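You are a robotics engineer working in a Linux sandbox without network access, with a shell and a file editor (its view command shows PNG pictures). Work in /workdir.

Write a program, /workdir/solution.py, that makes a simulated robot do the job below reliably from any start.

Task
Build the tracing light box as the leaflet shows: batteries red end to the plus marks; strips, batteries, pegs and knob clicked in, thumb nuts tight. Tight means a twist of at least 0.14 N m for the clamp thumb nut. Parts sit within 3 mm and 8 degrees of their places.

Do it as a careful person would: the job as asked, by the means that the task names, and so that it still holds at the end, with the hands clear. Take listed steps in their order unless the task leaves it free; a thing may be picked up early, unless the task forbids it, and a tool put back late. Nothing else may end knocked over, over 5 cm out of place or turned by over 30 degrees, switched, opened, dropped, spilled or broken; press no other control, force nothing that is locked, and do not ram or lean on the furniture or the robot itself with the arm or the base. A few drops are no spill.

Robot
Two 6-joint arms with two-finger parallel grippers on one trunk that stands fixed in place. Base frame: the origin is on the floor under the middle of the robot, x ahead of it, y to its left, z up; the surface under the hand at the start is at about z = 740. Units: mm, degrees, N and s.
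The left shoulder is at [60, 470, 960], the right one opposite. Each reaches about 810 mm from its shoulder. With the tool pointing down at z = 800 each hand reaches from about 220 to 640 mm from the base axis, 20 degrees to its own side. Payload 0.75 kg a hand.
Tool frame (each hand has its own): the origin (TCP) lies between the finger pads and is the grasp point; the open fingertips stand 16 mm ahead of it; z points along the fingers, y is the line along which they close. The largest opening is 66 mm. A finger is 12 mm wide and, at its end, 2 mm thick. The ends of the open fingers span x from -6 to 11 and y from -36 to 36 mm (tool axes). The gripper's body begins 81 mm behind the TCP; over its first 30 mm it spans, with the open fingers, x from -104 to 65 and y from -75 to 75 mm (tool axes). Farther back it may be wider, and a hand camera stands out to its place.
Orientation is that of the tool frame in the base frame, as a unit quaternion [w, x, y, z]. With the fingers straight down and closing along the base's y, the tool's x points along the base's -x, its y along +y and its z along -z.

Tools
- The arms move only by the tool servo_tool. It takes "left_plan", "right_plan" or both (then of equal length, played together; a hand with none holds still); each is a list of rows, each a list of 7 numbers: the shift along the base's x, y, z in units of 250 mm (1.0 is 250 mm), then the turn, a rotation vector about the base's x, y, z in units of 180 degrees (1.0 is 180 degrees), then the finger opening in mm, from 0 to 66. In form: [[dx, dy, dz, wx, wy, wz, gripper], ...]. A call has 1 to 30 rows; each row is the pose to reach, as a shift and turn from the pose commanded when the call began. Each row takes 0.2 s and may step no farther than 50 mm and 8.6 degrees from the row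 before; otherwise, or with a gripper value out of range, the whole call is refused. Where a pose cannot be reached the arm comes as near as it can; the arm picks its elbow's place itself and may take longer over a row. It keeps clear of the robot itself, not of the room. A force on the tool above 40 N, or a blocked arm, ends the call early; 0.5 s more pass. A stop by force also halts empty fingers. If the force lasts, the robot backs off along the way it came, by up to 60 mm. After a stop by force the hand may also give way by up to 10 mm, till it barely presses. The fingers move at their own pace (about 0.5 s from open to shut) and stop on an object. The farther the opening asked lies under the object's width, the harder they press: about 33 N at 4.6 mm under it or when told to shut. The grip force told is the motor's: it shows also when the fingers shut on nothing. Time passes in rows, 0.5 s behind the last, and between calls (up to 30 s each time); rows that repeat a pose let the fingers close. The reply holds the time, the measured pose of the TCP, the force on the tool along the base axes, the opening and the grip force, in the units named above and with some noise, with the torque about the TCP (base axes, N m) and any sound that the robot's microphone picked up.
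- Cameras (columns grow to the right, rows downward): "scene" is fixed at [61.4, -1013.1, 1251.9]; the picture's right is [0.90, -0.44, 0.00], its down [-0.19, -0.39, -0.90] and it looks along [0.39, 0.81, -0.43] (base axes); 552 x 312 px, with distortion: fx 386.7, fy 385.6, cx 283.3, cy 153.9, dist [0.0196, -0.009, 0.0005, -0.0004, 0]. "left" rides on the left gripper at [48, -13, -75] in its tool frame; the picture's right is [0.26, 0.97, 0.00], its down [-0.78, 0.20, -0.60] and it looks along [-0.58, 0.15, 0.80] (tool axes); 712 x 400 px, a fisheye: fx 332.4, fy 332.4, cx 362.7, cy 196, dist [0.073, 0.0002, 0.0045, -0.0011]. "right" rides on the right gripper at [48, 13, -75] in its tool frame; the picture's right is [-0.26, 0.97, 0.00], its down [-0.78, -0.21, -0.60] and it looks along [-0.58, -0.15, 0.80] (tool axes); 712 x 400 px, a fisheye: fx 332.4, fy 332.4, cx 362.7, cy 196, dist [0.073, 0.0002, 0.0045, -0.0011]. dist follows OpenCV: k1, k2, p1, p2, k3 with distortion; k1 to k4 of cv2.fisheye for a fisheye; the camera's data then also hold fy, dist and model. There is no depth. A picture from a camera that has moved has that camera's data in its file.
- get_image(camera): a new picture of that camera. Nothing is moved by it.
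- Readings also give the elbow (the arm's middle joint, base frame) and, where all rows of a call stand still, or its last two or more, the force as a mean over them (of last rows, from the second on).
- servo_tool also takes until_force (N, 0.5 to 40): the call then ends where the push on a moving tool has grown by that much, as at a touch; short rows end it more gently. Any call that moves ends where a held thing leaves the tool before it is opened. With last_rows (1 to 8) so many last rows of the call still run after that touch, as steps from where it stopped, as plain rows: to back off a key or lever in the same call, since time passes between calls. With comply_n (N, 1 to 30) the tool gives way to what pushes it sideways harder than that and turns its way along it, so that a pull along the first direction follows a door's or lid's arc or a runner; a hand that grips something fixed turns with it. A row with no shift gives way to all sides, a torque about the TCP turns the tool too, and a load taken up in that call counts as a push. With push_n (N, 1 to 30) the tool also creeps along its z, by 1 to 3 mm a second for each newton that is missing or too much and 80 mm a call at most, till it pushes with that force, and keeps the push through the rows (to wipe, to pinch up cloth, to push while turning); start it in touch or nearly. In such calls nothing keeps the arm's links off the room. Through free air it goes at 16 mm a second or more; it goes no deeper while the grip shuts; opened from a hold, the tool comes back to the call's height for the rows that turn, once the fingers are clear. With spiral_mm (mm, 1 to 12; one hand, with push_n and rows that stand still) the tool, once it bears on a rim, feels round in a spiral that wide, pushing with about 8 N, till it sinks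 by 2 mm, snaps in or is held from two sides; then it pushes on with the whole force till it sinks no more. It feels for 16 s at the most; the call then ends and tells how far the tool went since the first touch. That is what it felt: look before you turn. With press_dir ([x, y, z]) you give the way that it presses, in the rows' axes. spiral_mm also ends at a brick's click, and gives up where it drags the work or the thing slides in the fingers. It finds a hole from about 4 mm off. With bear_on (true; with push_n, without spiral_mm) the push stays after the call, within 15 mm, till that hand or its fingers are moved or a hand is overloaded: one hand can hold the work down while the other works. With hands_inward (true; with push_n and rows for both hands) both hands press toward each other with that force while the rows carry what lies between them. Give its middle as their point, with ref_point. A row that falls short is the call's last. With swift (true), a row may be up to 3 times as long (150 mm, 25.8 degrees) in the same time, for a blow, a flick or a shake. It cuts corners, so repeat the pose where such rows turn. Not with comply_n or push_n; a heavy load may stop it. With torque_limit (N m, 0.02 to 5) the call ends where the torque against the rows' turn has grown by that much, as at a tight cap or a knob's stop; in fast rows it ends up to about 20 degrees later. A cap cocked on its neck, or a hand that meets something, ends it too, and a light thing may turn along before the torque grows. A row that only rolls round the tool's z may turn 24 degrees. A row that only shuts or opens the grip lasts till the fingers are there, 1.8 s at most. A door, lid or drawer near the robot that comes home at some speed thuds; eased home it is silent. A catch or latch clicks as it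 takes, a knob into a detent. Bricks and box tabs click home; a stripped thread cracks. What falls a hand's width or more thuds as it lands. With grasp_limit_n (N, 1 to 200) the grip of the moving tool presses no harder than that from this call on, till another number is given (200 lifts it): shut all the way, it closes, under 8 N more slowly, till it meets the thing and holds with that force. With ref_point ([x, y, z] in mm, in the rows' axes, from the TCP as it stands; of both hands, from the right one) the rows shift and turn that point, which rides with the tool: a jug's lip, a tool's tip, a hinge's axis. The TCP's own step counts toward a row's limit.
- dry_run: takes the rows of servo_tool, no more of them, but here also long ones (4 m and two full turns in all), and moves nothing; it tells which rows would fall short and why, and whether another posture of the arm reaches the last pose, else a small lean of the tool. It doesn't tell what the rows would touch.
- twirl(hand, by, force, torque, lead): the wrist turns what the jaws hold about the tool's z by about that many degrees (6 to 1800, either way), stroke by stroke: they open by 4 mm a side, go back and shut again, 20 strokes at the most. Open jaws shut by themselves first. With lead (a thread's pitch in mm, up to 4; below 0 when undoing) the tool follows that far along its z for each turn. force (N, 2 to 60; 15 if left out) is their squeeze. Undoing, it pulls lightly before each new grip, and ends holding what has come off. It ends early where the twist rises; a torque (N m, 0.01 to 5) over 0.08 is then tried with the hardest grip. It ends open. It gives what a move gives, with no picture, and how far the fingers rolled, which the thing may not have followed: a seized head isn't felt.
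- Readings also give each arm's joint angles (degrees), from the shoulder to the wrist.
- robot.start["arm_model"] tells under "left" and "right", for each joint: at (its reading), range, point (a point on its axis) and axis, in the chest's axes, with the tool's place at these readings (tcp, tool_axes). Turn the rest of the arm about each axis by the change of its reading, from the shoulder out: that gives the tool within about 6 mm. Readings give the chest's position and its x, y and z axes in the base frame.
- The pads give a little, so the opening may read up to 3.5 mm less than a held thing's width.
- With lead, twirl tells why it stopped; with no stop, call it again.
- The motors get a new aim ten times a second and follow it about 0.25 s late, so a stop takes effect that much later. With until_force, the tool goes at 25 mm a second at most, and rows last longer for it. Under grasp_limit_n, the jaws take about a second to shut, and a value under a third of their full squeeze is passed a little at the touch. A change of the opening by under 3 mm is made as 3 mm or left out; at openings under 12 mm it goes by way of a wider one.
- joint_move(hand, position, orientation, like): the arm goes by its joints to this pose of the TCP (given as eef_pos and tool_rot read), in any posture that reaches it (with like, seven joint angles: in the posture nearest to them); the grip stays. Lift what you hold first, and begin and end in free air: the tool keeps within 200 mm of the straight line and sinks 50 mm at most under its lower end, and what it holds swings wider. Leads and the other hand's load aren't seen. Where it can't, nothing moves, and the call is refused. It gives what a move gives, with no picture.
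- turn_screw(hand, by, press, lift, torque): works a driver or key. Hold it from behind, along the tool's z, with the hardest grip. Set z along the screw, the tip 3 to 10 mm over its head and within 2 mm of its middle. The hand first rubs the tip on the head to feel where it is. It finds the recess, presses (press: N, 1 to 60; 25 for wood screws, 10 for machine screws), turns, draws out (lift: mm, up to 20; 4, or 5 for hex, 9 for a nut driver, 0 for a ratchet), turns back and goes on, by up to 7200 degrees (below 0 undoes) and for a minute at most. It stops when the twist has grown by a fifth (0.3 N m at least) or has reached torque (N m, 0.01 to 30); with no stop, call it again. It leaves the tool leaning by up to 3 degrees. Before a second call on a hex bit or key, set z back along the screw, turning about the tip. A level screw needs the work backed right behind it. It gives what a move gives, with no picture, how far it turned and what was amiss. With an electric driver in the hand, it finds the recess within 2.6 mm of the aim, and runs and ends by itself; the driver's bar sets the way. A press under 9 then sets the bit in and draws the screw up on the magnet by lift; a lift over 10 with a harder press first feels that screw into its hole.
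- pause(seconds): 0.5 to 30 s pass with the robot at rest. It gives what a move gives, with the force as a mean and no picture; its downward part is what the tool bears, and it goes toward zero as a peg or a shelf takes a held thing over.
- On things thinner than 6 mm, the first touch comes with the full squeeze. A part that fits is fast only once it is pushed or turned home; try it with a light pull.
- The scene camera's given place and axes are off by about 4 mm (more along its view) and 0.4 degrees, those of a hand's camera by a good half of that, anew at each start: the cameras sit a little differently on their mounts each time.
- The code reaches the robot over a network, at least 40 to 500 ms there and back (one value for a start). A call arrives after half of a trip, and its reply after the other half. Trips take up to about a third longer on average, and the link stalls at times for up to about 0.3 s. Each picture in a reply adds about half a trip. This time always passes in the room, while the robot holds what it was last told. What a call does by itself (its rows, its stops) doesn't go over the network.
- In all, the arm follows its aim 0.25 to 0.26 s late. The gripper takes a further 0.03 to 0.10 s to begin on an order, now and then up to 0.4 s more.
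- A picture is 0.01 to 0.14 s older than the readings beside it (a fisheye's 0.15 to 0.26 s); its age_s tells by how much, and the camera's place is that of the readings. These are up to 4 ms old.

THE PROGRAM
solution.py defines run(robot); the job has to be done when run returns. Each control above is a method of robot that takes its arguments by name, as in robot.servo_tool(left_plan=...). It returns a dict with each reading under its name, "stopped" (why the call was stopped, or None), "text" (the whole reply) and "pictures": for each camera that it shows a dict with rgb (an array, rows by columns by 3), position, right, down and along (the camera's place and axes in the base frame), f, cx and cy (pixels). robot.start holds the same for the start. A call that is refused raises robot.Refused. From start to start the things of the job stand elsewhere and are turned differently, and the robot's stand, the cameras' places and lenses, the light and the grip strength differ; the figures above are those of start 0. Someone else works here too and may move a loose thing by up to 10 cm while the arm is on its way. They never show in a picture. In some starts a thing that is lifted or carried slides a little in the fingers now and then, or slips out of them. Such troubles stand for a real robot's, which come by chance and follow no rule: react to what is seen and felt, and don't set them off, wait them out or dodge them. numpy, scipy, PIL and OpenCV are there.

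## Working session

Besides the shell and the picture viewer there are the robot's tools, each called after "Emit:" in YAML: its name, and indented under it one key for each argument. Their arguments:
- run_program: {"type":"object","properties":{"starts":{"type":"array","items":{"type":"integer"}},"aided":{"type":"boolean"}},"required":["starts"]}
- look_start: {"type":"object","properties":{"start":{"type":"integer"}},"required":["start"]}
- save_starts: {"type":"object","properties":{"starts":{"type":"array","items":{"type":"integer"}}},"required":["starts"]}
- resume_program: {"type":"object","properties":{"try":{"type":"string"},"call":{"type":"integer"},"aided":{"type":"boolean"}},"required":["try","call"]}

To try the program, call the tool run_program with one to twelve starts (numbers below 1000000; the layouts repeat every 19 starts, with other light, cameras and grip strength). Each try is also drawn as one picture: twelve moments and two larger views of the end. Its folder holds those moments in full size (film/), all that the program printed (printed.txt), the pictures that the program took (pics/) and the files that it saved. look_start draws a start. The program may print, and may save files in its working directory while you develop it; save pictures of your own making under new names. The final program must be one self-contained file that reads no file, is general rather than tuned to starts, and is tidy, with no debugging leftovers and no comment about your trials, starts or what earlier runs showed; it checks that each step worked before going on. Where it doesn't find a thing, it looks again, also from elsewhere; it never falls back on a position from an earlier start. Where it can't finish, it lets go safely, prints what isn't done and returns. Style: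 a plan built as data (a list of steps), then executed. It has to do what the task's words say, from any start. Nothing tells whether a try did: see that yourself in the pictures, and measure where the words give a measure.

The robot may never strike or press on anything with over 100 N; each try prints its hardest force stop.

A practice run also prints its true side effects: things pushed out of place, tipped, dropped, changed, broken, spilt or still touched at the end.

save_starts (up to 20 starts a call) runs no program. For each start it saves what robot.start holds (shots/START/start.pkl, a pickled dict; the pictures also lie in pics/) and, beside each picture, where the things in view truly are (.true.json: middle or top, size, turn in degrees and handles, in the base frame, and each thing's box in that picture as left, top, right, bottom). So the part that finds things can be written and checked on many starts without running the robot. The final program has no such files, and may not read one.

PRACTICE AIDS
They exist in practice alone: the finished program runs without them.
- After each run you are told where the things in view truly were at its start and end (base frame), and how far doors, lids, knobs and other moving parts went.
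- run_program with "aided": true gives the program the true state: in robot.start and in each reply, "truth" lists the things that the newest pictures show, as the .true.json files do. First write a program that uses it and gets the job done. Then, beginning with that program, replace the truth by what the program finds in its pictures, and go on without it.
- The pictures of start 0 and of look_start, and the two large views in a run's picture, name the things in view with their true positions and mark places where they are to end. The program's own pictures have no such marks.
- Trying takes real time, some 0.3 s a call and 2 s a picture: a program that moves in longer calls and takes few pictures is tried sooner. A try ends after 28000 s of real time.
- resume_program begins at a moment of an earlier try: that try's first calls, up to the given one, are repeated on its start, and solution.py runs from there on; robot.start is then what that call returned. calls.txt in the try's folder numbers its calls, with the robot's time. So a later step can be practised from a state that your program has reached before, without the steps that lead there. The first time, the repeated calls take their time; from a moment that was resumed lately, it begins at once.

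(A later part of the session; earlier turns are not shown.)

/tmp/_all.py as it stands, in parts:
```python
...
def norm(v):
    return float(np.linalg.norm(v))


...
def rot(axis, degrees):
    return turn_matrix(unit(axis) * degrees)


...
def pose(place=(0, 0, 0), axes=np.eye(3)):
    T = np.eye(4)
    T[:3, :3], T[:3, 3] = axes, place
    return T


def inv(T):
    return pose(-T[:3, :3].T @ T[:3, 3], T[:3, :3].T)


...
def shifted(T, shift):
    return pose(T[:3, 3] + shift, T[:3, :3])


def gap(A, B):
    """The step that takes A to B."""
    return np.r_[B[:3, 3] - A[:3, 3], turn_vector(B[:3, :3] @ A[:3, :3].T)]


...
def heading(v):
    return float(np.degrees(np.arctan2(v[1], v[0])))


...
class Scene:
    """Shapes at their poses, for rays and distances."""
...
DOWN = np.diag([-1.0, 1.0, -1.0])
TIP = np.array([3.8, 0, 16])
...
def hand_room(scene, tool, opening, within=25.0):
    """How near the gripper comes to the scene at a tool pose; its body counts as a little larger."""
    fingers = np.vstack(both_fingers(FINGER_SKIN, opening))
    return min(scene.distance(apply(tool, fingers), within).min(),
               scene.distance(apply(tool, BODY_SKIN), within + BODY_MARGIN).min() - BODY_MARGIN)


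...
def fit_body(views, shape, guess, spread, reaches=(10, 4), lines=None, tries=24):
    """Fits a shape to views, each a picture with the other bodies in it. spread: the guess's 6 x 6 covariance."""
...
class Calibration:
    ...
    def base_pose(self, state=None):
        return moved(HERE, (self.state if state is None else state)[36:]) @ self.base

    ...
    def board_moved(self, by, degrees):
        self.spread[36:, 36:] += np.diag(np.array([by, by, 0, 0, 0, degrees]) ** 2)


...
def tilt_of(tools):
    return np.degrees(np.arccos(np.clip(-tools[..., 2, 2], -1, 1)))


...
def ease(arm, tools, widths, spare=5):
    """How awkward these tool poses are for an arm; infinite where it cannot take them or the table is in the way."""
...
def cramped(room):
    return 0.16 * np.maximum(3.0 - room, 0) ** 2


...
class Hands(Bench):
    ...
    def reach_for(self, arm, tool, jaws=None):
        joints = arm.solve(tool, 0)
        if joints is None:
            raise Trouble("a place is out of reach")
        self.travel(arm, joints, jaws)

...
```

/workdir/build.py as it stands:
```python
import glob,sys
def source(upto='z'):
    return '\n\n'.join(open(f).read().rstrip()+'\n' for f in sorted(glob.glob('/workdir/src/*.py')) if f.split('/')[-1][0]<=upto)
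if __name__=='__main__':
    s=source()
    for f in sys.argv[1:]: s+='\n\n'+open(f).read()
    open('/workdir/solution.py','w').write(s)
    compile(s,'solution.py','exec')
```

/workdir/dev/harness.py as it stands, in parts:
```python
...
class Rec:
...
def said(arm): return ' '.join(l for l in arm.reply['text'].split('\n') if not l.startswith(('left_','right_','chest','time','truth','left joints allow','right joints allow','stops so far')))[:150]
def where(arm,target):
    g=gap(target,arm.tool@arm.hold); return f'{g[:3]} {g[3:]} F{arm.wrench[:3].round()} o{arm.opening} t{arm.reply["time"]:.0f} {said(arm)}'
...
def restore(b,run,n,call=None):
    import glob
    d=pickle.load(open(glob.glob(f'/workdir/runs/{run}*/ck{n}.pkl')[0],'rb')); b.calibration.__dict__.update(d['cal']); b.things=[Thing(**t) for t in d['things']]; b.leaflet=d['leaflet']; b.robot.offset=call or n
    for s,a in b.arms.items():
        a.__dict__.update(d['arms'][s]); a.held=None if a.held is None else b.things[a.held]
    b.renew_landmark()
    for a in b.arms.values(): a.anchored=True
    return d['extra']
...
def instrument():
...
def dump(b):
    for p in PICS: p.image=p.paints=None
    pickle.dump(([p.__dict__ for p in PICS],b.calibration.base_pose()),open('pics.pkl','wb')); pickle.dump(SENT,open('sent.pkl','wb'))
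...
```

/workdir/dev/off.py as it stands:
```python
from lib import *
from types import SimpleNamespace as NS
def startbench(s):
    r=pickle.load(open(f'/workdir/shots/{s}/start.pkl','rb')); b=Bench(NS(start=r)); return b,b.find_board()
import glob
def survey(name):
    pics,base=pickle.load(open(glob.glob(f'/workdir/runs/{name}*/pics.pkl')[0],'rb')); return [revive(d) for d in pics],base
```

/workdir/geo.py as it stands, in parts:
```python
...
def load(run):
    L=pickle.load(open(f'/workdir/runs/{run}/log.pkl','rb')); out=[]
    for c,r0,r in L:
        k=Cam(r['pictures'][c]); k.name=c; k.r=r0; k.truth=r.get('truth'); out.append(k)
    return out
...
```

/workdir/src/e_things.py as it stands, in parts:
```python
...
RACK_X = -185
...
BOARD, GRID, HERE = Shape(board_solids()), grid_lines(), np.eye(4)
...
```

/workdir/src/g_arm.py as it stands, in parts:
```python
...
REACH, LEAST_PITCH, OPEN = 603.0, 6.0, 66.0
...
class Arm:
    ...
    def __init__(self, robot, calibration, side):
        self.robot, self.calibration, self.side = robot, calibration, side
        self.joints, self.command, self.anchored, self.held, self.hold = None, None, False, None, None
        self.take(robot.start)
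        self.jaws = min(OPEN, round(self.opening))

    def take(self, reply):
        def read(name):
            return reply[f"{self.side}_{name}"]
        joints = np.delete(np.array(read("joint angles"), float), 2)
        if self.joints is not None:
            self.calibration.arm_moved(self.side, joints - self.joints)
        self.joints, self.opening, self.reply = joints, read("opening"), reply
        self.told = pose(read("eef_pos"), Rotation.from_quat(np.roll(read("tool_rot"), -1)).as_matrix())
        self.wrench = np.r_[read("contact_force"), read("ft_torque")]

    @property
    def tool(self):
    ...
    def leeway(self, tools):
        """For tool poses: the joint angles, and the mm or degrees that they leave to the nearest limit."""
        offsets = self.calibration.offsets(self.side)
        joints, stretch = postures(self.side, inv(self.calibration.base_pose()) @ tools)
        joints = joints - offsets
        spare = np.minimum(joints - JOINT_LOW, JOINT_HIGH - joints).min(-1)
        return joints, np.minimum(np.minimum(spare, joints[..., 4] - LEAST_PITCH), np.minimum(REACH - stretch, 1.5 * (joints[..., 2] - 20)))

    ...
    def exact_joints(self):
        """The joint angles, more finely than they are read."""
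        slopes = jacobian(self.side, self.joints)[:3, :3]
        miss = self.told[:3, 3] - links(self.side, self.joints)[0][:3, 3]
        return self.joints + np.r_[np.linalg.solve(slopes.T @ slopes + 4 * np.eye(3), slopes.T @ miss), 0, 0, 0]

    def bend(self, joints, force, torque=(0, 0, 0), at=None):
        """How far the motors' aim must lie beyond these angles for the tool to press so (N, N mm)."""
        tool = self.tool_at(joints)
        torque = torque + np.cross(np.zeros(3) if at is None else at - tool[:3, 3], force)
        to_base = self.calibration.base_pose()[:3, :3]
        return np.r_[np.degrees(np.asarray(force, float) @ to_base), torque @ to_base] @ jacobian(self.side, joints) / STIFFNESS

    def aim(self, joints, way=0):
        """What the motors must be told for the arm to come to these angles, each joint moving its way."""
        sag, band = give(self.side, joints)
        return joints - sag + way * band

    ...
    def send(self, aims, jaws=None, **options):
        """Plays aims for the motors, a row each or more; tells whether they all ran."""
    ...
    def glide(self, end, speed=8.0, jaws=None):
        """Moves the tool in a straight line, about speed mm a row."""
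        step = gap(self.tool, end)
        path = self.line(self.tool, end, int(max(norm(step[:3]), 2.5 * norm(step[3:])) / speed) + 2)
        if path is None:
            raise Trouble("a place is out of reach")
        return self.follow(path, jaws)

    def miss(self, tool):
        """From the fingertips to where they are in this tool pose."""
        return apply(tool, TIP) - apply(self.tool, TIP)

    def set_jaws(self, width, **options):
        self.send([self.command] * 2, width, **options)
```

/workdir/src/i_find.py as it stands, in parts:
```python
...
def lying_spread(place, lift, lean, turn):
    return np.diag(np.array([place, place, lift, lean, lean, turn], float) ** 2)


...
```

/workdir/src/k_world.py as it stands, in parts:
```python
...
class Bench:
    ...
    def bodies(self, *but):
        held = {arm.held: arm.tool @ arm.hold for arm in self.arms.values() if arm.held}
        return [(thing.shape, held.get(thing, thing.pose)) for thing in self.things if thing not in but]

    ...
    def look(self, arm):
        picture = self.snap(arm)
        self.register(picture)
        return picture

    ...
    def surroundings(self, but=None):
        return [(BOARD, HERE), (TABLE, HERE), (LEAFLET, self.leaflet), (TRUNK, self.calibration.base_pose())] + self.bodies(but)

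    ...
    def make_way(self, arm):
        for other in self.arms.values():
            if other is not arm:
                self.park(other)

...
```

```bash
cd /workdir; cat src/k_world.py src/l_hands.py src/m_nuts.py
```

```text
# ----------------------------------------------------------------------------------------------
# Looking
# ----------------------------------------------------------------------------------------------

SURVEY = dict(left=[(70, 290), (-185, 290), (-185, 90), (80, 70)],
              right=[(-185, -100), (-185, -300), (-185, -490), (60, -480), (90, -310), (90, -130)])
STOCK = [{"panel": 1}, {"scale bar": 1}, {"peg bar": 1}, {"battery": 4}, {"strip": 5}, {"nut": 4},
         {"flat peg": 2, "round peg": 1}, {"knob": 1}]


class Bench:
    """The two arms, and what is known of the things before them."""

    def __init__(self, robot):
        self.robot, self.calibration, self.things = robot, Calibration(), []
        self.leaflet = pose((140, -20, TABLE_LEVEL), rot(Y, LEAFLET_LEAN))
        self.arms = {side: Arm(robot, self.calibration, side) for side in SIDE}
        self.landmark, self.in_landmark = BOARD, []

    def bodies(self, *but):
        held = {arm.held: arm.tool @ arm.hold for arm in self.arms.values() if arm.held}
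        return [(thing.shape, held.get(thing, thing.pose)) for thing in self.things if thing not in but]

    def renew_landmark(self):
        """The large parts that are built in count as part of the board."""
        self.in_landmark = [thing for thing in self.things if thing.built_in and thing.shape.size > 60]
        self.landmark = joined([(BOARD, HERE)] + [(thing.shape, thing.pose) for thing in self.in_landmark])

    def snap(self, arm, data=None):
        """A picture of the arm's camera, with the pose that the calibration gives it."""
        picture = Picture(data or self.robot.get_image(camera=arm.side)["pictures"][arm.side])
        picture.reading = arm.side, arm.joints, arm.told
        first = Calibration.FIRST[arm.side] + 12
        own = np.eye(42)[first:first + 6]
        spread = own @ self.calibration.spread @ own.T
        if arm.held is None and arm.opening > 60 and np.trace(spread[:3, :3]) > 0.03:
            found = finger_step(picture, self.calibration.mount(arm.side), arm.opening, spread + np.diag([0.1] * 3 + [1e-4] * 3))
            if found:
                self.calibration.learn(own, *found)
        picture.free = finger_mask(picture, self.calibration.mount(arm.side), arm.opening)
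        picture.pose = self.calibration.camera(*picture.reading)
        return picture

    def register(self, picture):
        """Fits the board in the picture and learns from that; tells whether it fitted."""
        views = [(picture, self.bodies(*self.in_landmark))]
        slopes = self.calibration.board_slopes(*picture.reading)
        spread = slopes @ self.calibration.spread @ slopes.T
        ahead = picture.on_level(picture.centre - (0, 90), 0)
        sway = max(norm(picture.project(apply(moved(HERE, step), ahead)) - picture.project(ahead))
                   for step in np.linalg.cholesky(spread + 1e-9 * np.eye(6)).T)
        if sway > 6:
            rough = fit_body(views, self.landmark, HERE, spread, (40, 20), None, 100)
            picture.pose = inv(rough.pose) @ picture.pose
            fit = fit_body(views, self.landmark, HERE, spread / 9, (12, 6, 3), GRID, 60)
            fit.pose = rough.pose @ fit.pose
        else:
            fit = fit_body(views, self.landmark, HERE, spread, (int(6 + 3 * sway), 3), GRID, 12)
        picture.match = fit.match
        if fit.match < 0.3 or fit.count < 60:
            picture.pose = self.calibration.camera(*picture.reading)
            return False
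        seen = inv(fit.pose) @ self.calibration.camera(*picture.reading)
        self.calibration.learn(slopes, gap(HERE, fit.pose), fit.information / 3)
        picture.pose = seen
        return True

    def look(self, arm):
        picture = self.snap(arm)
        self.register(picture)
        return picture

    def find_board(self):
        pictures = [self.snap(arm, self.robot.start["pictures"][side]) for side, arm in self.arms.items()]
        board = rough_board(pictures)
        self.calibration.base = inv(board) @ self.calibration.base
        self.calibration.spread[36:, 36:] = np.diag(np.array([15, 15, 5, 0.05, 0.05, 3.0]) ** 2)
        for picture in pictures:
            picture.pose = self.calibration.camera(*picture.reading)
            self.register(picture)
        return pictures

    def surroundings(self, but=None):
        return [(BOARD, HERE), (TABLE, HERE), (LEAFLET, self.leaflet), (TRUNK, self.calibration.base_pose())] + self.bodies(but)

    def room(self, scene, tools, opening, load=None, within=25.0):
        """How near the hand, and the points it carries, come to the scene at these tool poses."""
        return min(min(hand_room(scene, tool, opening, within),
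                       within if load is None else scene.distance(apply(tool, load), within).min()) for tool in tools)

    def outward(self, arm, point):
        return heading(point - apply(self.calibration.base_pose(), shoulder(arm.side)))

    def raised(self, arm, joints, by):
        """Joint angles with the hand that much higher, and drawn in as far as the arm needs for that."""
        tool = arm.tool_at(joints)
        inward = -rot(Z, self.outward(arm, tool[:3, 3])) @ X
        options = (arm.solve(shifted(tool, by * Z + back * inward)) for back in (0, 8, 20, 40, 70, -25, -60))
        return next((found for found in options if found is not None), joints)

    def travel(self, arm, joints, jaws=None):
        """Takes the hand to these joint angles through free air."""
        if not arm.anchored:
            arm.anchor()
        scene = Scene(self.surroundings(arm.held))
        load = None if arm.held is None else apply(arm.hold, arm.held.shape.skin)
        width = max(arm.opening, jaws or 0)
        ends = [arm.exact_joints(), joints]
        needed = min(14, self.room(scene, map(arm.tool_at, ends), width, load) - 2)
        top = max(arm.tool_at(end)[2, 3] for end in ends)
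        best = (-np.inf, None)
        for rise in (None, 0, 35, 80, 140):
            over = [] if rise is None else [self.raised(arm, end, top + rise - arm.tool_at(end)[2, 3]) for end in ends]
            room = self.room(scene, map(arm.tool_at, arm.sweep(over + [joints], 22)), width, load)
            best = max(best, (room, over), key=lambda option: option[0])
            if room >= needed:
                break
        return arm.follow(arm.sweep(best[1] + [joints], 36 if arm.held is None else 28), jaws)

    def park(self, arm):
        joints = arm.solve(self.calibration.base_pose() @ pose((330, -430 * SIDE[arm.side], 990), DOWN))
        if np.abs(joints - arm.joints).max() > 6:
            self.travel(arm, joints)

    def viewpoint(self, arm, point, distance, swing=0):
        """Joint angles from which the arm's camera sees a point clear of the fingers, steeply from above."""
        scene, mount = Scene(self.surroundings(arm.held)), self.calibration.mount(arm.side)
        aim = apply(mount, distance * unit((0, -0.28, 1)))
        for tilt, less in itertools.product((-12, -4, 4, 12, 20, 30, 40), (1, 0.5)):
            axes = rot(Z, self.outward(arm, point)) @ rot(Y, -tilt) @ rot(Z, swing * less) @ DOWN
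            tool = pose(point - axes @ aim, axes)
            joints = arm.solve(tool)
            if joints is not None and self.room(scene, [tool], OPEN) > 18:
                return joints
        return None

    def survey(self):
        pictures = []
        for side, places in SURVEY.items():
            arm = self.arms[side]
            self.make_way(arm)
            for place in places:
                joints = self.viewpoint(arm, np.r_[place, 0.0], 245)
                if joints is not None:
                    self.travel(arm, joints, OPEN)
                    pictures.append(self.look(arm))
        return pictures

    def make_way(self, arm):
        for other in self.arms.values():
            if other is not arm:
                self.park(other)

    def free_cells(self):
        ahead, aside = np.moveaxis((MAP - self.leaflet[:2, 3]) @ rot(Z, heading(self.leaflet[:, 0]))[:2, :2], -1, 0)
        return (ahead < -4) | (np.abs(aside) > 212 + 0.5 * ahead)

    def take_stock(self, pictures):
        for wanted in STOCK:
            self.things += search(wanted, pictures, [(BOARD, HERE)] + self.bodies(), HEIGHTS, self.free_cells())
# ----------------------------------------------------------------------------------------------
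# Taking, carrying and putting down
# ----------------------------------------------------------------------------------------------

def turned_spread(axes, deviations):
    """The covariance of a step whose deviations are given along these axes."""
    both = np.kron(np.eye(2), axes[:3, :3])
    return both @ np.diag(np.square(deviations)) @ both.T


def nearest_twin(kind, T, like):
    return max(twins(kind, T), key=lambda twin: np.trace(twin[:3, :3].T @ like[:3, :3]))


class Hands(Bench):

    def refit(self, thing, pictures):
        """Fits a loose part afresh in close pictures, in whichever way it lies; tells whether it is there."""
        views, kind = [(picture, [(BOARD, HERE)] + self.bodies(thing)) for picture in pictures], thing.kind
        flat = on_flat_ground(kind, thing.pose)
        spread = lying_spread(2.5, 0.6 if flat else 2.5, 1.5 if flat else 5, 3 if kind.shape.size > 20 else 8)
        fit = fit_body(views, kind.shape, thing.pose, spread, (16, 7, 3), None, 40)
        accounts = [(worth_of(kind, fit, views) + 0.03, fit)]
        if len(kind.rests) > 1 and (kind.shape.size < 20 or accounts[0][0] < 1.25):
            points = apply(fit.pose, kind.shape.skin)
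            spot = np.r_[(points.min(0) + points.max(0))[:2] / 2, level(fit.pose[:3, 3])]
            accounts.append(identify(kind, spot, heading(fit.pose[:, 0]), views))
        worth, fit = max(accounts, key=lambda account: account[0])
        thing.worth = worth
        if worth > 0.7:
            thing.pose = nearest_twin(kind, fit.pose, thing.pose)
        return worth > 0.7

    def refit_held(self, arm, picture, deviations=(1.2, 0.3, 1.2, 0.4, 3, 0.6)):
        """Fits the part in the hand afresh; gives the fit's match."""
        tool = picture.pose @ inv(self.calibration.mount(arm.side))
        views = [(picture, [(BOARD, HERE)] + self.bodies(arm.held))]
        fit = fit_body(views, arm.held.shape, tool @ arm.hold, turned_spread(tool, deviations), (14, 6, 3), None, 40)
        if fit.match > 0.3:
            arm.hold = inv(tool) @ fit.pose
        return fit.match

    def reach_for(self, arm, tool, jaws=None):
        joints = arm.solve(tool, 0)
        if joints is None:
            raise Trouble("a place is out of reach")
        self.travel(arm, joints, jaws)

    def relocate(self, thing, pictures, within=45.0):
        """Looks for a part near where it was, however it may lie now; tells whether it is there."""
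        allowed = self.free_cells() & (np.linalg.norm(MAP - thing.pose[:2, 3], axis=2) < within)
        found = search({thing.name: 1}, pictures, [(BOARD, HERE)] + self.bodies(thing), HEIGHTS, allowed)
        if found:
            thing.pose, thing.worth = found[0].pose, found[0].worth
        return bool(found)

    def sight(self, thing, arm):
        """Makes sure of how a part lies that the arm's camera faces; in doubt it looks from other sides too."""
        pictures = [self.look(arm)]
        there = self.refit(thing, pictures) or self.relocate(thing, pictures, 120)
        for swing in (75, -75, 150):
            if there and thing.worth > 1.0:
                break
            joints = self.viewpoint(arm, thing.pose[:3, 3], 150, swing)
            if joints is not None:
                self.travel(arm, joints, OPEN)
                pictures.append(self.look(arm))
                there = self.refit(thing, pictures) or self.relocate(thing, pictures, 120)
        if not there:
            raise Trouble(f"the {thing.name} is not where it was")

    def take(self, thing, move):
        """Takes a part as planned, unless a close look shows that it lies otherwise; tells which."""
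        arm, planned = move.arm, thing.pose
        aim = inv(planned) @ move.start @ move.grip
        self.make_way(arm)
        self.reach_for(arm, shifted(planned @ aim, HOVER * way_out(planned @ aim)), OPEN)
        self.sight(thing, arm)
        tool, change = thing.pose @ aim, gap(planned, thing.pose)
        if norm(change[:3]) > 6 or norm(change[3:]) > 10 or arm.solve(tool, 1) is None:
            return False
        if norm(gap(arm.tool, tool)[:3]) > HOVER + 12:
            self.reach_for(arm, shifted(tool, HOVER * way_out(tool)), OPEN)
        arm.glide(shifted(tool, 12 * way_out(tool)), 10, move.jaws[0])
        arm.glide(tool, 6)
        if norm(arm.miss(tool)) > 2:
            arm.glide(tool, 6)
        arm.set_jaws(0)
        if not move.width - 4.5 < arm.opening < move.width + 2:
            raise Trouble(f"the fingers missed the {thing.name}")
        arm.held, arm.hold = thing, inv(arm.tool) @ tool @ inv(move.grip)
        arm.hold[1, 3] = inv(move.grip)[1, 3]
        arm.glide(shifted(arm.tool, 25 * Z), 10)
        return True

    def let_go(self, arm, jaws):
        arm.held.pose, arm.held = arm.tool @ arm.hold, None
        arm.set_jaws(jaws)

    def lay(self, move):
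        """Lays the held part down on the mat, so that it comes to lie as planned."""
        arm, thing = move.arm, move.arm.held
        tool = move.end @ inv(arm.hold)
        self.reach_for(arm, shifted(tool, 20 * Z))
        self.refit_held(arm, self.look(arm))
        tool = move.end @ inv(arm.hold)
        arm.glide(shifted(tool, -0.8 * Z), 6)
        arm.held = None
        opened = shifted(tool, (move.jaws[1] - move.width) / 2 * upper_finger(tool))
        arm.glide(opened, 6, move.jaws[1])
        if askew(thing.kind, move.end) > 5:
            arm.glide(shifted(opened, 16 * unit(-tool[:3, 2] * (1, 1, 0.3))), 4)
        arm.glide(shifted(arm.tool, 14 * way_out(tool)), 8)
        arm.glide(shifted(arm.tool, 25 * Z), 12, OPEN)
        thing.pose = move.lying
        self.sight(thing, arm)

    def fetch(self, thing, target):
        """Takes a part so that it can be brought to its place, laying it down on the way if need be."""
        laid = 0
        for _ in range(9):
            move = next_move(self.arms.values(), thing, target, self.surroundings(thing), laid < 2)
            if move is None:
                break
            if self.take(thing, move):
                if move.lying is None:
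                    return move
                self.lay(move)
                laid += 1
        raise Trouble(f"the {thing.name} cannot be taken")
# ----------------------------------------------------------------------------------------------
# Turning the thumb nuts
# ----------------------------------------------------------------------------------------------

NUT_SEAT, PITCH, NUT_JAWS = 47.7, 1.0, 33.0


def nut_tool(centre, tilt, azimuth):
    """The tool pose that has the fingertips on the knurled rim of an upright nut."""
    axes = rot(Z, azimuth) @ rot(Y, -tilt) @ DOWN
    return pose(centre + (4.8 * np.sin(np.radians(abs(tilt))) - 2.5) * Z - axes @ TIP, axes)


def widest_stroke(arms, centre, others):
    """The arm, the tool's tilt and the first and last azimuth of the longest clockwise turn about a nut."""
    scene, best = Scene(others), (0, None)
    for arm, tilt in itertools.product(arms, np.arange(0, 51, 5)):
        azimuths = np.arange(-240, 241, 6)
        tools = np.array([nut_tool(centre, tilt, azimuth) for azimuth in azimuths])
        joints, leeway = arm.leeway(tools)
        fine = (leeway > 9) & (np.abs(np.diff(joints, axis=0, prepend=joints[:1])).max(1) < 20)
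        if fine.sum() * 6 - tilt > best[0]:
            fine[fine] = [hand_room(scene, tool, NUT_JAWS, 3) > 1 for tool in tools[fine]]
            for k in range(1, ndimage.label(fine)[1] + 1):
                run = azimuths[ndimage.label(fine)[0] == k]
                best = max(best, (min(np.ptp(run), 300) - tilt, (arm, tilt, run[-1], max(run[0], run[-1] - 300))), key=lambda b: b[0])
    return best[1]
```

```bash
cd /workdir; cat dev/harness.py dev/e9.py dev/e10.py dev/close.py dev/sheet.py; cat py; ls runs
```

```text
import pickle,os,time as _time,traceback
class Rec:
    def __init__(s,robot):
        s.r=robot; s.start=robot.start; s.Refused=robot.Refused; s.log=[('start',{},robot.start)]; s.quiet=False
    def __getattr__(s,n):
        f=getattr(s.r,n)
        def g(**k):
            t0=_time.time(); r=f(**k); r['real']=_time.time()-t0; s.log.append((n,k,r))
            t=[l for l in r['text'].split('\n') if not l.startswith(('left_','right_','chest','time','truth','left joints allow','right joints allow'))]
            if t and n!='get_image' and not s.quiet: print('   #%d'%(len(s.log)-1),r.get('time'),n,t)
            return r
        return g
    def save(s): pickle.dump(s.log,open('log.pkl','wb'))
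np.set_printoptions(precision=1,suppress=True,linewidth=170)
def tilted(az,t): return rot(Z,az)@rot(Y,-t)@DOWN
def tip_at(p,R): return pose(np.array(p,float)-R@TIP,R)
def outward(arm,p): return heading(np.array(p)[:2]-apply(arm.calibration.base_pose(),shoulder(arm.side))[:2])
def go(arm,T,up=0):
    q=arm.solve(T)
    if q is None: print('no reach',T[:3,3]); return False
    c=[]
    if up:
        for A in (arm.tool,T):
            for back in (0,15,30,50,80):
                v=arm.solve(shifted(A,np.r_[-back*unit(np.r_[np.cos(np.radians(outward(arm,A[:3,3]))),np.sin(np.radians(outward(arm,A[:3,3])))]),max(0,up-A[2,3])]))
                if v is not None: c.append(v); break
    arm.follow(arm.sweep(c+[q])); return True
def said(arm): return ' '.join(l for l in arm.reply['text'].split('\n') if not l.startswith(('left_','right_','chest','time','truth','left joints allow','right joints allow','stops so far')))[:150]
def where(arm,target):
    g=gap(target,arm.tool@arm.hold); return f'{g[:3]} {g[3:]} F{arm.wrench[:3].round()} o{arm.opening} t{arm.reply["time"]:.0f} {said(arm)}'
def ncalls(robot): return robot.offset+len(robot.log)-1
def keep(b,tag='',extra=None):
    n=ncalls(b.robot)
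    pickle.dump(dict(cal=b.calibration.__dict__,things=[t.__dict__ for t in b.things],leaflet=b.leaflet,extra=extra,arms={s:dict(command=a.command,jaws=a.jaws,hold=a.hold,held=None if a.held is None else b.things.index(a.held)) for s,a in b.arms.items()}),open(f'ck{n}.pkl','wb')); print('CK',n,tag)
def restore(b,run,n,call=None):
    import glob
    d=pickle.load(open(glob.glob(f'/workdir/runs/{run}*/ck{n}.pkl')[0],'rb')); b.calibration.__dict__.update(d['cal']); b.things=[Thing(**t) for t in d['things']]; b.leaflet=d['leaflet']; b.robot.offset=call or n
    for s,a in b.arms.items():
        a.__dict__.update(d['arms'][s]); a.held=None if a.held is None else b.things[a.held]
    b.renew_landmark()
    for a in b.arms.values(): a.anchored=True
    return d['extra']
PICS=[];SENT=[]
def instrument():
    look=Bench.look; send=Arm.send
    def l(s,arm): p=look(s,arm); PICS.append(p); p.time=arm.reply['time']; return p
    def sd(s,aims,jaws=None,**o):
        q0=s.exact_joints(); r=send(s,aims,jaws,**o); SENT.append(dict(side=s.side,t=s.reply['time'],q0=q0,aim=aims[-1],q=s.exact_joints(),w=s.wrench,ok=r,n=len(aims))); return r
    Bench.look=l; Arm.send=sd
    rf=Hands.refit; rh=Hands.refit_held; rl=Hands.relocate
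    def f1(s,t,p,*a,**k): o=rf(s,t,p,*a,**k); p=p[-1]; p.held=(t.name,t.pose); p.note='refit %.2f'%t.worth; return o
    def f2(s,arm,p,*a,**k): o=rh(s,arm,p,*a,**k); p.held=(arm.held.name,p.pose@inv(s.calibration.mount(arm.side))@arm.hold); p.note='held %.2f'%o; return o
    def f3(s,t,p,*a,**k): o=rl(s,t,p,*a,**k); p=p[-1]; p.held=(t.name,t.pose); p.note='reloc %d %.2f'%(o,t.worth); return o
    Hands.refit,Hands.refit_held,Hands.relocate=f1,f2,f3
def dump(b):
    for p in PICS: p.image=p.paints=None
    pickle.dump(([p.__dict__ for p in PICS],b.calibration.base_pose()),open('pics.pkl','wb')); pickle.dump(SENT,open('sent.pkl','wb'))
Rec.offset=0
def stroke(a,c,tilt,first,last,pace,back=True,**o):
    n=int((first-last)/pace)+2
    path=np.array([a.solve(nut_tool(c,tilt,first+(last-first)*u),-3) for u in np.r_[0,.5*eased(n)+.5*np.arange(1,n+1)/n]])
    there=a.leading(path[1:],path[0])[0]; home=a.leading(path[-2::-1],path[-1])[0]
    if not back: return a.send([a.command]+there+[there[-1]]*2,0,**o)
    return a.send([a.command]+there+[there[-1]]*2+home+[home[-1]],[0]*(len(there)+2)+[NUT_JAWS]*(len(home)+2),swift=True,**o)
def run(robot):
    robot=Rec(robot); instrument(); b=Hands(robot); L,R=b.arms['left'],b.arms['right']; robot.quiet=True; restore(b,'016',244)
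    try:
        t=min((t for t in b.things if t.name=='nut'),key=lambda t:t.pose[1,3]); t.pose=pose((70,-78,51.))
        b.reach_for(R,tip_at((60,-95,62),tilted(70,48)),OPEN); p=b.look(R); p.held=('nut',t.pose)
        a,tilt,first,last=widest_stroke(b.arms.values(),t.pose[:3,3],b.surroundings(t)); print(a.side,tilt,first,last)
        b.reach_for(a,shifted(nut_tool(t.pose[:3,3],tilt,first),20*Z),NUT_JAWS); b.look(a); a.glide(nut_tool(t.pose[:3,3],tilt,first))
        z=51.;stops=0
        for s in range(16):
            c=np.array([70,-78,z]); done=stroke(a,c,tilt,first,last,16,torque_limit=.2); z=max(z-(first-last)/360,NUT_SEAT)
            out=f'{s} {done} miss{a.miss(nut_tool(c,tilt,first))} o{a.opening} t{a.reply["time"]:.0f} {said(a)}'
            if not done:
                stops+=1; out+=f' az{heading(-a.tool[:3,0]):.0f} {a.wrench.round(2)}'; a.set_jaws(NUT_JAWS); now=heading(np.cross(a.tool[:3,1],Z))
                a.follow(np.array([a.solve(nut_tool(c,tilt,u),-3) for u in np.linspace(now,first,12)]))
            if s%2 or not done:
                p=b.look(a); f=fit_body([(p,[(b.landmark,HERE)])],t.shape,pose(c),lying_spread(.3,2,.5,.1),(14,6,3)); p.held=('nut',f.pose); out+=f' seen{f.pose[:3,3]} {f.match:.2f}'
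            print(out)
            if stops==2: break
        for lim in (.1,.15,.2,.25,.3):
            done=stroke(a,c,tilt,first,first-50,3,False,torque_limit=lim); now=heading(np.cross(a.tool[:3,1],Z)); print(lim,done,'turned %.0f lag5 %.2f'%(first-now,a.command[5]-a.joints[5]),a.wrench.round(2),said(a))
            a.set_jaws(NUT_JAWS); a.follow(np.array([a.solve(nut_tool(c,tilt,u),-3) for u in np.linspace(now,first,8)])); p=b.look(a); p.held=('nut',pose(c))
        a.glide(shifted(a.tool,30*Z)); t.pose=pose(c); t.built_in=True; keep(b)
    finally: dump(b)
def off(a,end):
    g=gap(end,a.tool@a.hold); return '(%4.1f %4.1f %4.1f)'%(g[0],g[1],g[2])
def spiral(a,F,w=4):
    a.take(a.robot.servo_tool(**{a.side+'_plan':[[0,0,0,0,0,0,0]]*3},push_n=F,spiral_mm=w,press_dir=[0,0,-1])); s=said(a); a.anchor(); return s
def wiggle(a,tool,r=3.0):
    u=np.arange(1,25); rad=r*np.minimum(np.minimum(u/6,1),(24-u)/10)
    a.follow(np.array([a.solve(shifted(tool,np.r_[x*np.cos(k*.9),x*np.sin(k*.9),0]),-3) for k,x in zip(u,rad)]))
def feel(b,m,entry,mode,du=(0,0,0)):
    a=m.arm
    b.reach_for(a,shifted(m.end,(entry+7)*Z)@inv(a.hold)); h0=a.hold; p=b.look(a); mt=b.refit_held(a,p); tool=shifted(m.end,np.array(du))@inv(a.hold)
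    out=f'{mode} {du} fit{mt:.2f} {p.match:.2f} d{norm(gap(h0,a.hold)[:3]):.1f} {norm(gap(h0,a.hold)[3:]):.1f} '
    H=lambda:(a.tool@a.hold)[2,3]-m.end[2,3]
    a.glide(shifted(tool,(entry+2)*Z),6); a.glide(shifted(tool,(entry-3)*Z),3); out+=off(a,m.end)
    if mode=='s': t=a.reply['time']; s=spiral(a,4); out+=' spi'+off(a,m.end)+' %.0fs '%(a.reply['time']-t)+s
    else:
        for k in range(3):
            if H()>entry-3.5: wiggle(a,shifted(tool,max(H()-4,entry-6)*Z)); out+='w'+off(a,m.end)+said(a)
    print(out); return tool,H()
def run(robot):
    robot=Rec(robot); instrument(); b=Hands(robot); L,R=b.arms['left'],b.arms['right']; robot.quiet=True; restore(b,'017',298)
    try:
        for name,target,entry in [('flat peg',pose((70,-40,47.3)),6.8),('round peg',pose((70,0,47.3)),6.6),('knob',pose((-59,-135,25)),10)]:
            t=min((t for t in b.things if t.name==name and not t.built_in),key=lambda t:norm(t.pose[:3,3])); b.calibration.board_moved(1,.2)
            m=b.fetch(t,target); a=m.arm; print(name,a.side,'tilt %.0f'%tilt_of(m.end@m.grip),m.grip[:3,3],'o',a.opening,a.reply['time']); keep(b,extra=(a.side,m.grip,m.end,m.jaws))
            for k,du in enumerate([(0,0,0),(1.5,0,0),(0,-1.5,0),(0,0,0),(0,0,0),(0,0,0)]):
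                if k: a.glide(shifted(a.tool,9*Z),5)
                tool,h=feel(b,m,entry,'w',du)
                if k>=3 and h<entry-2.5: break
            q=a.exact_joints()
            for F in (6,11,16,21):
                a.send([a.aim(q)+a.bend(q,-F*Z,at=m.end[:3,3])]*3); print('  F',F,off(a,m.end),a.wrench[:3].round(),said(a))
            a.send([a.aim(a.exact_joints())]*3)
            b.let_go(a,m.jaws[1]); t.pose=m.end; t.built_in=True; a.glide(shifted(a.tool,25*way_out(a.tool))); a.set_jaws(OPEN); p=b.look(a)
            f=fit_body([(p,[(BOARD,HERE)]+b.bodies(t))],t.shape,m.end,lying_spread(.7,3,2,3),(14,6,3)); p.held=(name,f.pose); print('  seen',gap(m.end,f.pose),'%.2f'%f.match); keep(b)
    finally: dump(b)
from off import *
from zoom import *
import sys
ps,base=survey(sys.argv[1]); ims=[]; lo,hi=(float(a) for a in sys.argv[2:4]) if len(sys.argv)>3 else (0,1e9)
sel=[(i,p) for i,p in enumerate(ps) if lo<=p.time<=hi and hasattr(p,'held')][-40:]
n=200 if len(sel)>18 else 260
for i,p in sel:
    name,T=p.held; k=KINDS[name]; B=[(k.shape,T)]
    if name[-3:]=='peg' and T[2,3]>40: B+=[(KINDS['peg bar'].shape,pose((70,0,37.6)))]
    im=zoom(p,T[:3,3],max(48,2.4*k.shape.size),n,ticks=False,bodies=B); cv2.putText(im,f'{i} t{p.time:.0f} {getattr(p,"note","")}',(3,n-6),0,.4,(0,255,255),1); ims.append(im)
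tile(ims,8 if n==200 else 6)
from off import *
from zoom import *
import sys
ps,base=survey(sys.argv[1]); ims=[]; lo,hi=(float(a) for a in sys.argv[2:4]) if len(sys.argv)>3 else (0,1e9)
sel=[(i,p) for i,p in enumerate(ps) if lo<=p.time<=hi]; sel=sel[-30:]
k=.72 if len(sel)>12 else 1.
for i,p in sel:
    n,T=getattr(p,'held',(None,None)); B=([(KINDS[n].shape,T)] if n else [])+[(Shape(BOARD.solids[4:14]),HERE)]
    im=wire(p,B,1,(130,0,590,290)); im=cv2.resize(im,None,fx=k,fy=k,interpolation=cv2.INTER_AREA); cv2.putText(im,f'{i} t{p.time:.0f} {getattr(p,"note","")} m{getattr(p,"match",0):.2f}',(3,int(280*k)),0,.45,(0,255,255),1); ims.append(im)
tile(ims,5 if len(sel)>12 else min(len(sel),4 if len(sel)>9 else 3))
#!/bin/sh
PYTHONPATH=$PYTHONPATH:/workdir:/workdir/dev exec python "$@"
002_start1
003_start0
004_start0
005_start0
006_start0
007_start0
008_start0
009_start14
009_start2
009_start3
009_start5
010_start0
011_start2
012_start0
013_start0
014_start0
015_start0
016_start0
017_start0
018_start0
```

```bash
cd /workdir; sed -i 's/def snap(self, arm, data=None)/def photo(self, arm, data=None)/; s/self\.snap(/self.photo(/g' src/k_world.py
python - <<'E'
import re
s=open('/workdir/src/g_arm.py').read()
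s=s.replace("""        self.joints, self.command, self.anchored, self.held, self.hold = None, None, False, None, None
""","""        self.joints, self.command, self.anchored, self.held, self.hold = None, None, False, None, None
        self.clicks = 0
""")
s=s.replace("""        self.wrench = np.r_[read("contact_force"), read("ft_torque")]
""","""        self.wrench = np.r_[read("contact_force"), read("ft_torque")]
        self.clicks += any("heard" in line and ("snap" in line or "click" in line) for line in reply["text"].splitlines())
""")
s=s.replace('''    def set_jaws(self''','''    def bear(self, force, at):
        """Presses with this force at a point, from where the arm stands."""
        joints = self.exact_joints()
        return self.send([self.aim(joints) + self.bend(joints, force, at=at)] * 3)

    def set_jaws(self''')
open('/workdir/src/g_arm.py','w').write(s)
E
cat > src/n_press.py <<'E'
def finger_tools(point):
    """Tool poses in which the lowest edge of the shut fingers' end lies on a point."""
    found = []
    for tilt, azimuth, roll in itertools.product(np.arange(0, 58, 4), np.arange(0, 360, 10), (0, 90, 180, 270)):
        axes = rot(Z, azimuth) @ rot(Y, -tilt) @ DOWN @ rot(Z, roll)
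        found.append(pose(point - axes @ (TIP - (4.8, 2.1, 0) * np.clip(axes[2] / 0.1, -1, 1)), axes))
    return np.array(found)


def best_tool(arms, tools, opening, others, extra=0.0, least=1.0):
    """Of some tool poses the easiest that has room: the cost, the arm and the pose."""
    arms, scene = list(arms), Scene(others)
    costs = np.array([np.where(arm.leeway(shifted_all(tools, 12 * Z))[1] > 2, ease(arm, tools, opening) + extra, np.inf) for arm in arms])
    best = np.inf, None, None
    for flat in np.argsort(costs, axis=None)[:400]:
        a, k = np.unravel_index(flat, costs.shape)
        if costs[a, k] >= best[0]:
            break
        room = hand_room(scene, tools[k], opening, 4)
        if room > least and costs[a, k] + cramped(room) < best[0]:
            best = costs[a, k] + cramped(room), arms[a], tools[k]
    return best


def shifted_all(tools, shift):
    return pose(shift) @ tools
E
cat > dev/e11.py <<'E'
def tip_press(b,t,top):
    point=t.pose[:3,3]+top*Z
    c,a,tool=best_tool(b.arms.values(),finger_tools(point),0,b.surroundings(t)); print(t.name,a.side,'cost %.1f tilt %.0f'%(c,tilt_of(tool)),tool[:3,1])
    b.make_way(a); b.reach_for(a,shifted(tool,14*Z),OPEN); p=b.look(a)
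    f=fit_body([(p,[(BOARD,HERE)]+b.bodies(t))],t.shape,t.pose,lying_spread(1,2,2,3),(14,6,3)); p.held=(t.name,f.pose); print(' seen',gap(t.pose,f.pose),'%.2f'%f.match)
    tool=shifted(tool,f.pose[:3,3]-t.pose[:3,3]); point=f.pose[:3,3]+top*Z
    a.glide(shifted(tool,5*Z),5,0); print('  ',a.miss(tool)); a.glide(shifted(tool,-1*Z),3); print('  ',a.miss(tool),a.wrench[:3]); p=b.look(a); p.held=(t.name,f.pose)
    n=a.clicks
    for F in (6,10,14,18,22,26,30,34):
        ok=a.bear(-F*Z,point); print('  F',F,a.miss(tool),a.wrench[:3].round(),said(a))
        if a.clicks>n or not ok: break
    p=b.look(a); p.held=(t.name,f.pose)
    a.bear(0*Z,point); a.glide(shifted(a.tool,14*Z),6); a.set_jaws(OPEN); b.calibration.board_moved(1,.2); p=b.look(a)
    f=fit_body([(p,[(BOARD,HERE)]+b.bodies(t))],t.shape,t.pose,lying_spread(.5,3,2,3),(14,6,3)); p.held=(t.name,f.pose); print(' after',f.pose[:3,3],gap(t.pose,f.pose)[3:],'%.2f'%f.match,a.reply['time'])
def run(robot):
    robot=Rec(robot); instrument(); b=Hands(robot); L,R=b.arms['left'],b.arms['right']; robot.quiet=True; restore(b,'018',476)
    try:
        t=next(t for t in b.things if t.name=='knob'); t.pose=pose((-59,-135,23.5)); tip_press(b,t,8)
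        t=next(t for t in b.things if t.name=='flat peg' and t.built_in); t.pose=pose((70,-40,49.5)); tip_press(b,t,5.9)
        tools=np.array([pose(np.array((RACK_X,y,3.5))-R_@TIP,R_) for y in (-66,-28,28,66) for tilt in np.arange(-40,41,5) for az in (90,-90) for R_ in [rot(Z,az)@rot(Y,-tilt)@DOWN]])
        c,a,tool=best_tool(b.arms.values(),tools,33,b.surroundings()); print('drag',a.side,c,tool[:3,3],tilt_of(tool))
        b.make_way(a); b.reach_for(a,shifted(tool,25*Z),33); b.look(a); a.glide(tool,6); a.set_jaws(0); print(a.opening,a.miss(tool))
        B0=inv(b.calibration.base_pose()); t0=a.tool; print(B0[:3,3],heading(B0[:,0]))
        for want in ((-40,0,0),(-40,40,0),(0,0,0)):
            goal_=shifted(t0,np.array(want,float)); aim=goal_
            for k in range(3):
                a.glide(aim,4); m=a.miss(goal_); print(want,m,gap(t0,a.tool)[3:],a.wrench.round(1),a.opening,said(a)); aim=shifted(aim,m*(1,1,0))
                if norm(m[:2])<3: break
        a.bear(0*Z,a.tool[:3,3]); a.set_jaws(33); a.glide(shifted(a.tool,30*Z),8,OPEN); b.calibration.board_moved(6,3); p=b.look(a); B1=inv(b.calibration.base_pose()); print(B1[:3,3],heading(B1[:,0]),p.match)
    finally: dump(b)
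E
python build.py dev/harness.py dev/e11.py; grep -n "Bench.snap\|\.snap(" dev/*.py | head
```

```text
(no output)
```

Emit:
resume_program:
  try: "018_start0"
  call: 476

```text
start 0: the program crashed; ended at 1228 s after 47 calls; force stops 2, the hardest at 40 N; side effects: box board is still touched; picture: runs/019_start0/film.png
truly, at the start (base frame, mm): diffuser panel middle [536.0, 243.0, 762.0], turned -112.0 degrees; peg bar middle [385.0, 165.0, 761.0], turned -90.0 degrees; scale bar middle [325.0, 165.0, 761.0], turned -90.0 degrees; battery middle [655.0, -322.0, 747.0], turned -88.0 degrees; battery middle [606.0, -543.0, 747.0], turned -150.0 degrees; battery middle [448.0, -410.0, 756.0], turned 8.0 degrees; battery middle [369.0, -367.0, 756.0], turned 151.0 degrees; led strip middle [530.0, -285.0, 755.0], turned -90.0 degrees; led strip middle [337.0, -272.0, 755.0], turned -70.0 degrees; led strip middle [511.0, -399.0, 755.0], turned 155.0 degrees; led strip middle [598.0, -438.0, 755.0], turned -135.0 degrees; led strip middle [376.0, -533.0, 746.0], turned 178.0 degrees; clamp thumb nut middle [286.0, 34.0, 755.0], turned 92.0 degrees; clamp thumb nut middle [545.0, 77.0, 755.0], turned -93.0 degrees; clamp thumb nut middle [399.0, 16.0, 755.0], turned -85.0 degrees; clamp thumb nut middle [398.0, -118.0, 755.0], turned 130.0 degrees
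truly, at the end (base frame, mm): diffuser panel middle [460.0, -22.0, 787.0], turned -89.0 degrees; peg bar middle [529.0, -21.0, 786.0], turned -89.0 degrees; scale bar middle [405.0, -29.0, 792.0], turned 92.0 degrees; battery middle [655.0, -322.0, 747.0], turned -88.0 degrees; battery middle [606.0, -543.0, 747.0], turned -150.0 degrees; battery middle [413.0, -377.0, 756.0], turned 10.0 degrees; battery middle [332.0, -333.0, 756.0], turned 152.0 degrees; led strip middle [475.0, -361.0, 755.0], turned 157.0 degrees; led strip middle [563.0, -398.0, 755.0], turned -134.0 degrees; led strip middle [376.0, -533.0, 746.0], turned 178.0 degrees; clamp thumb nut middle [241.0, 68.0, 755.0], turned 94.0 degrees; clamp thumb nut middle [499.0, 115.0, 755.0], turned -92.0 degrees; clamp thumb nut middle [354.0, 52.0, 755.0], turned -84.0 degrees; clamp thumb nut middle [531.0, -99.0, 796.0], turned -140.0 degrees; round peg middle [527.0, -22.0, 799.0], turned -161.0 degrees; flat peg middle [249.0, 0.0, 753.0], turned -3.0 degrees
knob right cost 0.0 tilt 0 [-0.6  0.8  0. ]
 seen [ 0.6  0.6 -0.8  0.3 -1.1  0. ] 0.84
   [ 0.3 -0.  -5.9]
   [-0.4  0.2 -2.4] [-2.8 -2.6  3.9]
  F 6 [-0.6  0.4 -2.3] [2. 0. 4.] 
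  F 10 [-0.5  0.4 -2.3] [4. 3. 9.] 
  F 14 [-0.2  0.3 -2.2] [-0. -0. 12.] 
  F 18 [ 0.   0.7 -1.1] [-1. -2. 15.] heard: snap
 after [ -58.7 -134.8   21.7] [ 0.5 -1.4  0. ] 0.84 1160.1
flat peg right cost 0.6 tilt 24 [-0.6  0.8  0. ]
 seen [-0.8  0.2  0.3  0.5 -3.7  0.3] 0.65
   [-1.   0.6 -7. ]
   [-1.2 -0.3 -2.4] [-8.  -6.3  0.7]
  F 6 [-3.   0.1 -2.6] [1. 1. 4.] 
  F 10 [-2.1  0.8 -2.3] [-3. -1.  8.] 
  F 14 [-2.1  1.1 -2.2] [ 6.  5. 14.] 
  F 18 [-2.   1.9 -1.9] [-1. -2. 16.] 
  F 22 [-2.   2.  -1.9] [ 3.  2. 19.] 
  F 26 [-1.9  2.1 -1.9] [-4. -3. 22.] 
  F 30 [-1.9  2.2 -1.9] [ 1.  0. 27.] 
  F 34 [-2.   2.6 -1.7] [ 8.  6. 34.] 
 after [ 70.1 -40.7  48.6] [ 2.2 -2.1 -1.4] 0.56 1185.1
drag left 0.04192720131662631 [-185.    62.2   19.5] 0.0
19.8 [ 0.1 -0.9  0.4]
[502.7 -53.7 747.9] 0.5533252655404834
(-40, 0, 0) [-27.4  -4.   -0.2] [-1.2 -1.8  1.4] [ 17.4 -16.4 -10.7  -0.1   0.1  -0.5] 19.8 
(-40, 0, 0) [-1.2 -4.4 -0.4] [-0.4 -1.3  3. ] [12.8 -9.3 -7.1  0.1  0.2  0.1] 19.8 
(-40, 0, 0) [-1.2 -4.4 -0.3] [ 0.3 -1.1  3.1] [ 4.7  8.1  0.1 -0.3 -0.2  0.1] 19.8 
(-40, 40, 0) [ 5.  12.5 -1.3] [-1.6 -0.4  0.8] [  2.8 -15.2  -5.7  -0.2   0.    0.5] 19.8 
(-40, 40, 0) [ 4.7  2.  -2.1] [-1.9 -0.5  0. ] [  3.9 -18.7  -9.2   0.1   0.1   0.3] 19.8 
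(-40, 40, 0) [ 4.7  1.8 -2. ] [-2.  -0.3 -0.2] [ -2.3 -10.9  -6.4  -0.4  -0.1   0.5] 19.8 
(0, 0, 0) [ 44.5 -30.7   2.9] [1.7 1.9 0.1] [-3.8  6.7 -3.9 -0.2 -0.5  0.1] 20.2 
(0, 0, 0) [ 44.5 -30.2   2.5] [ 4.8  3.6 -0. ] [-0.6 -0.3 -1.1 -0.2 -0.5  0.1] 20.5 
Traceback (most recent call last):
  File "solution.py", line 1924, in run
    a.glide(aim,4); m=a.miss(goal_); print(want,m,gap(t0,a.tool)[3:],a.wrench.round(1),a.opening,said(a)); aim=shifted(aim,m*(1,1,0))
    ~~~~~~~^^^^^^^
  File "solution.py", line 933, in glide
    raise Trouble("a place is out of reach")
<run_path>.Trouble: a place is out of reach
```

```bash
cd /workdir; ./py - <<'E'
import pickle,numpy as np
np.set_printoptions(precision=1,suppress=True,linewidth=170)
S=pickle.load(open('runs/019_start0/sent.pkl','rb'))
for s in S[-10:]: print(s['t'],s['ok'],s['n'],s['q0'],s['q'],s['aim']-s['q'],s['w'][:3])
E
tail -12 runs/019_start0/calls.txt | cut -c1-250; ./py dev/close.py 019_start0
```

```text
1199.1 True 9 [ 61.5  46.7  68.6   1.   62.2 -25.7] [ 61.4  49.3  69.1   0.5  59.3 -25.5] [-0.2 -1.  -0.7  0.1  0.  -0.6] [-0.1 -2.1  0. ]
1200.4 True 2 [ 61.4  49.3  69.1   0.5  59.3 -25.5] [ 61.4  49.3  69.1   0.4  59.2 -25.5] [-0.2 -1.  -0.7  0.2  0.1 -0.6] [ 3.1 -8.   0.4]
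1204.1 True 15 [ 61.4  49.3  69.1   0.4  59.2 -25.5] [ 62.9  46.3  75.2  -0.9  54.4 -22. ] [ 2.6 -1.8  0.3  1.2  1.4  0.6] [ 17.4 -16.4 -10.7]
1208.4 True 18 [ 62.9  46.3  75.2  -0.9  54.4 -22. ] [ 65.4  44.8  78.   -0.7  54.  -17.9] [ 3.  -1.6 -0.1  1.1  0.6 -0.6] [12.8 -9.3 -7.1]
1211.7 True 13 [ 65.4  44.8  78.   -0.7  54.  -17.9] [ 65.5  45.2  77.2  -0.9  55.  -17.7] [ 3.3 -0.9 -0.8  1.4  0.2 -0.5] [4.7 8.1 0.1]
1215.0 True 13 [ 65.5  45.2  77.2  -0.9  55.  -17.7] [ 64.5  40.4  86.7   0.8  48.9 -22. ] [-1.2 -1.7  0.6 -0.4  0.9 -1.6] [  2.8 -15.2  -5.7]
1217.9 True 11 [ 64.5  40.4  86.7   0.8  48.9 -22. ] [ 63.8  38.7  89.9   1.   47.1 -23.5] [-1.8 -1.3  0.1 -0.6  1.4 -1.3] [  3.9 -18.7  -9.2]
1220.6 True 10 [ 63.8  38.7  89.9   1.   47.1 -23.5] [ 63.7  38.7  89.9   1.3  47.1 -24.1] [-2.3 -0.8 -0.1 -0.9  1.5 -1.3] [ -2.3 -10.9  -6.4]
1224.0 False 19 [ 63.7  38.7  89.9   1.3  47.1 -24.1] [ 64.   42.8  82.9   1.6  54.2 -23.7] [ -2.6   5.4 -14.3  -1.2   4.9  -1.8] [-3.8  6.7 -3.9]
1227.5 False 31 [ 64.   42.8  82.9   1.6  54.2 -23.7] [ 63.9  45.2  78.3   1.7  60.  -23.8] [ -5.   14.6 -33.2  -1.3  10.9  -4.2] [-0.6 -0.3 -1.1]
512 1199.1 s servo_tool
513 1200.4 s servo_tool
514 1204.1 s servo_tool
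515 1208.4 s servo_tool
516 1211.7 s servo_tool
517 1215.0 s servo_tool
518 1217.9 s servo_tool
519 1220.6 s servo_tool
520 1223.1 s servo_tool
521 1224.0 s joint_move
522 1226.6 s servo_tool
523 1227.5 s joint_move
```

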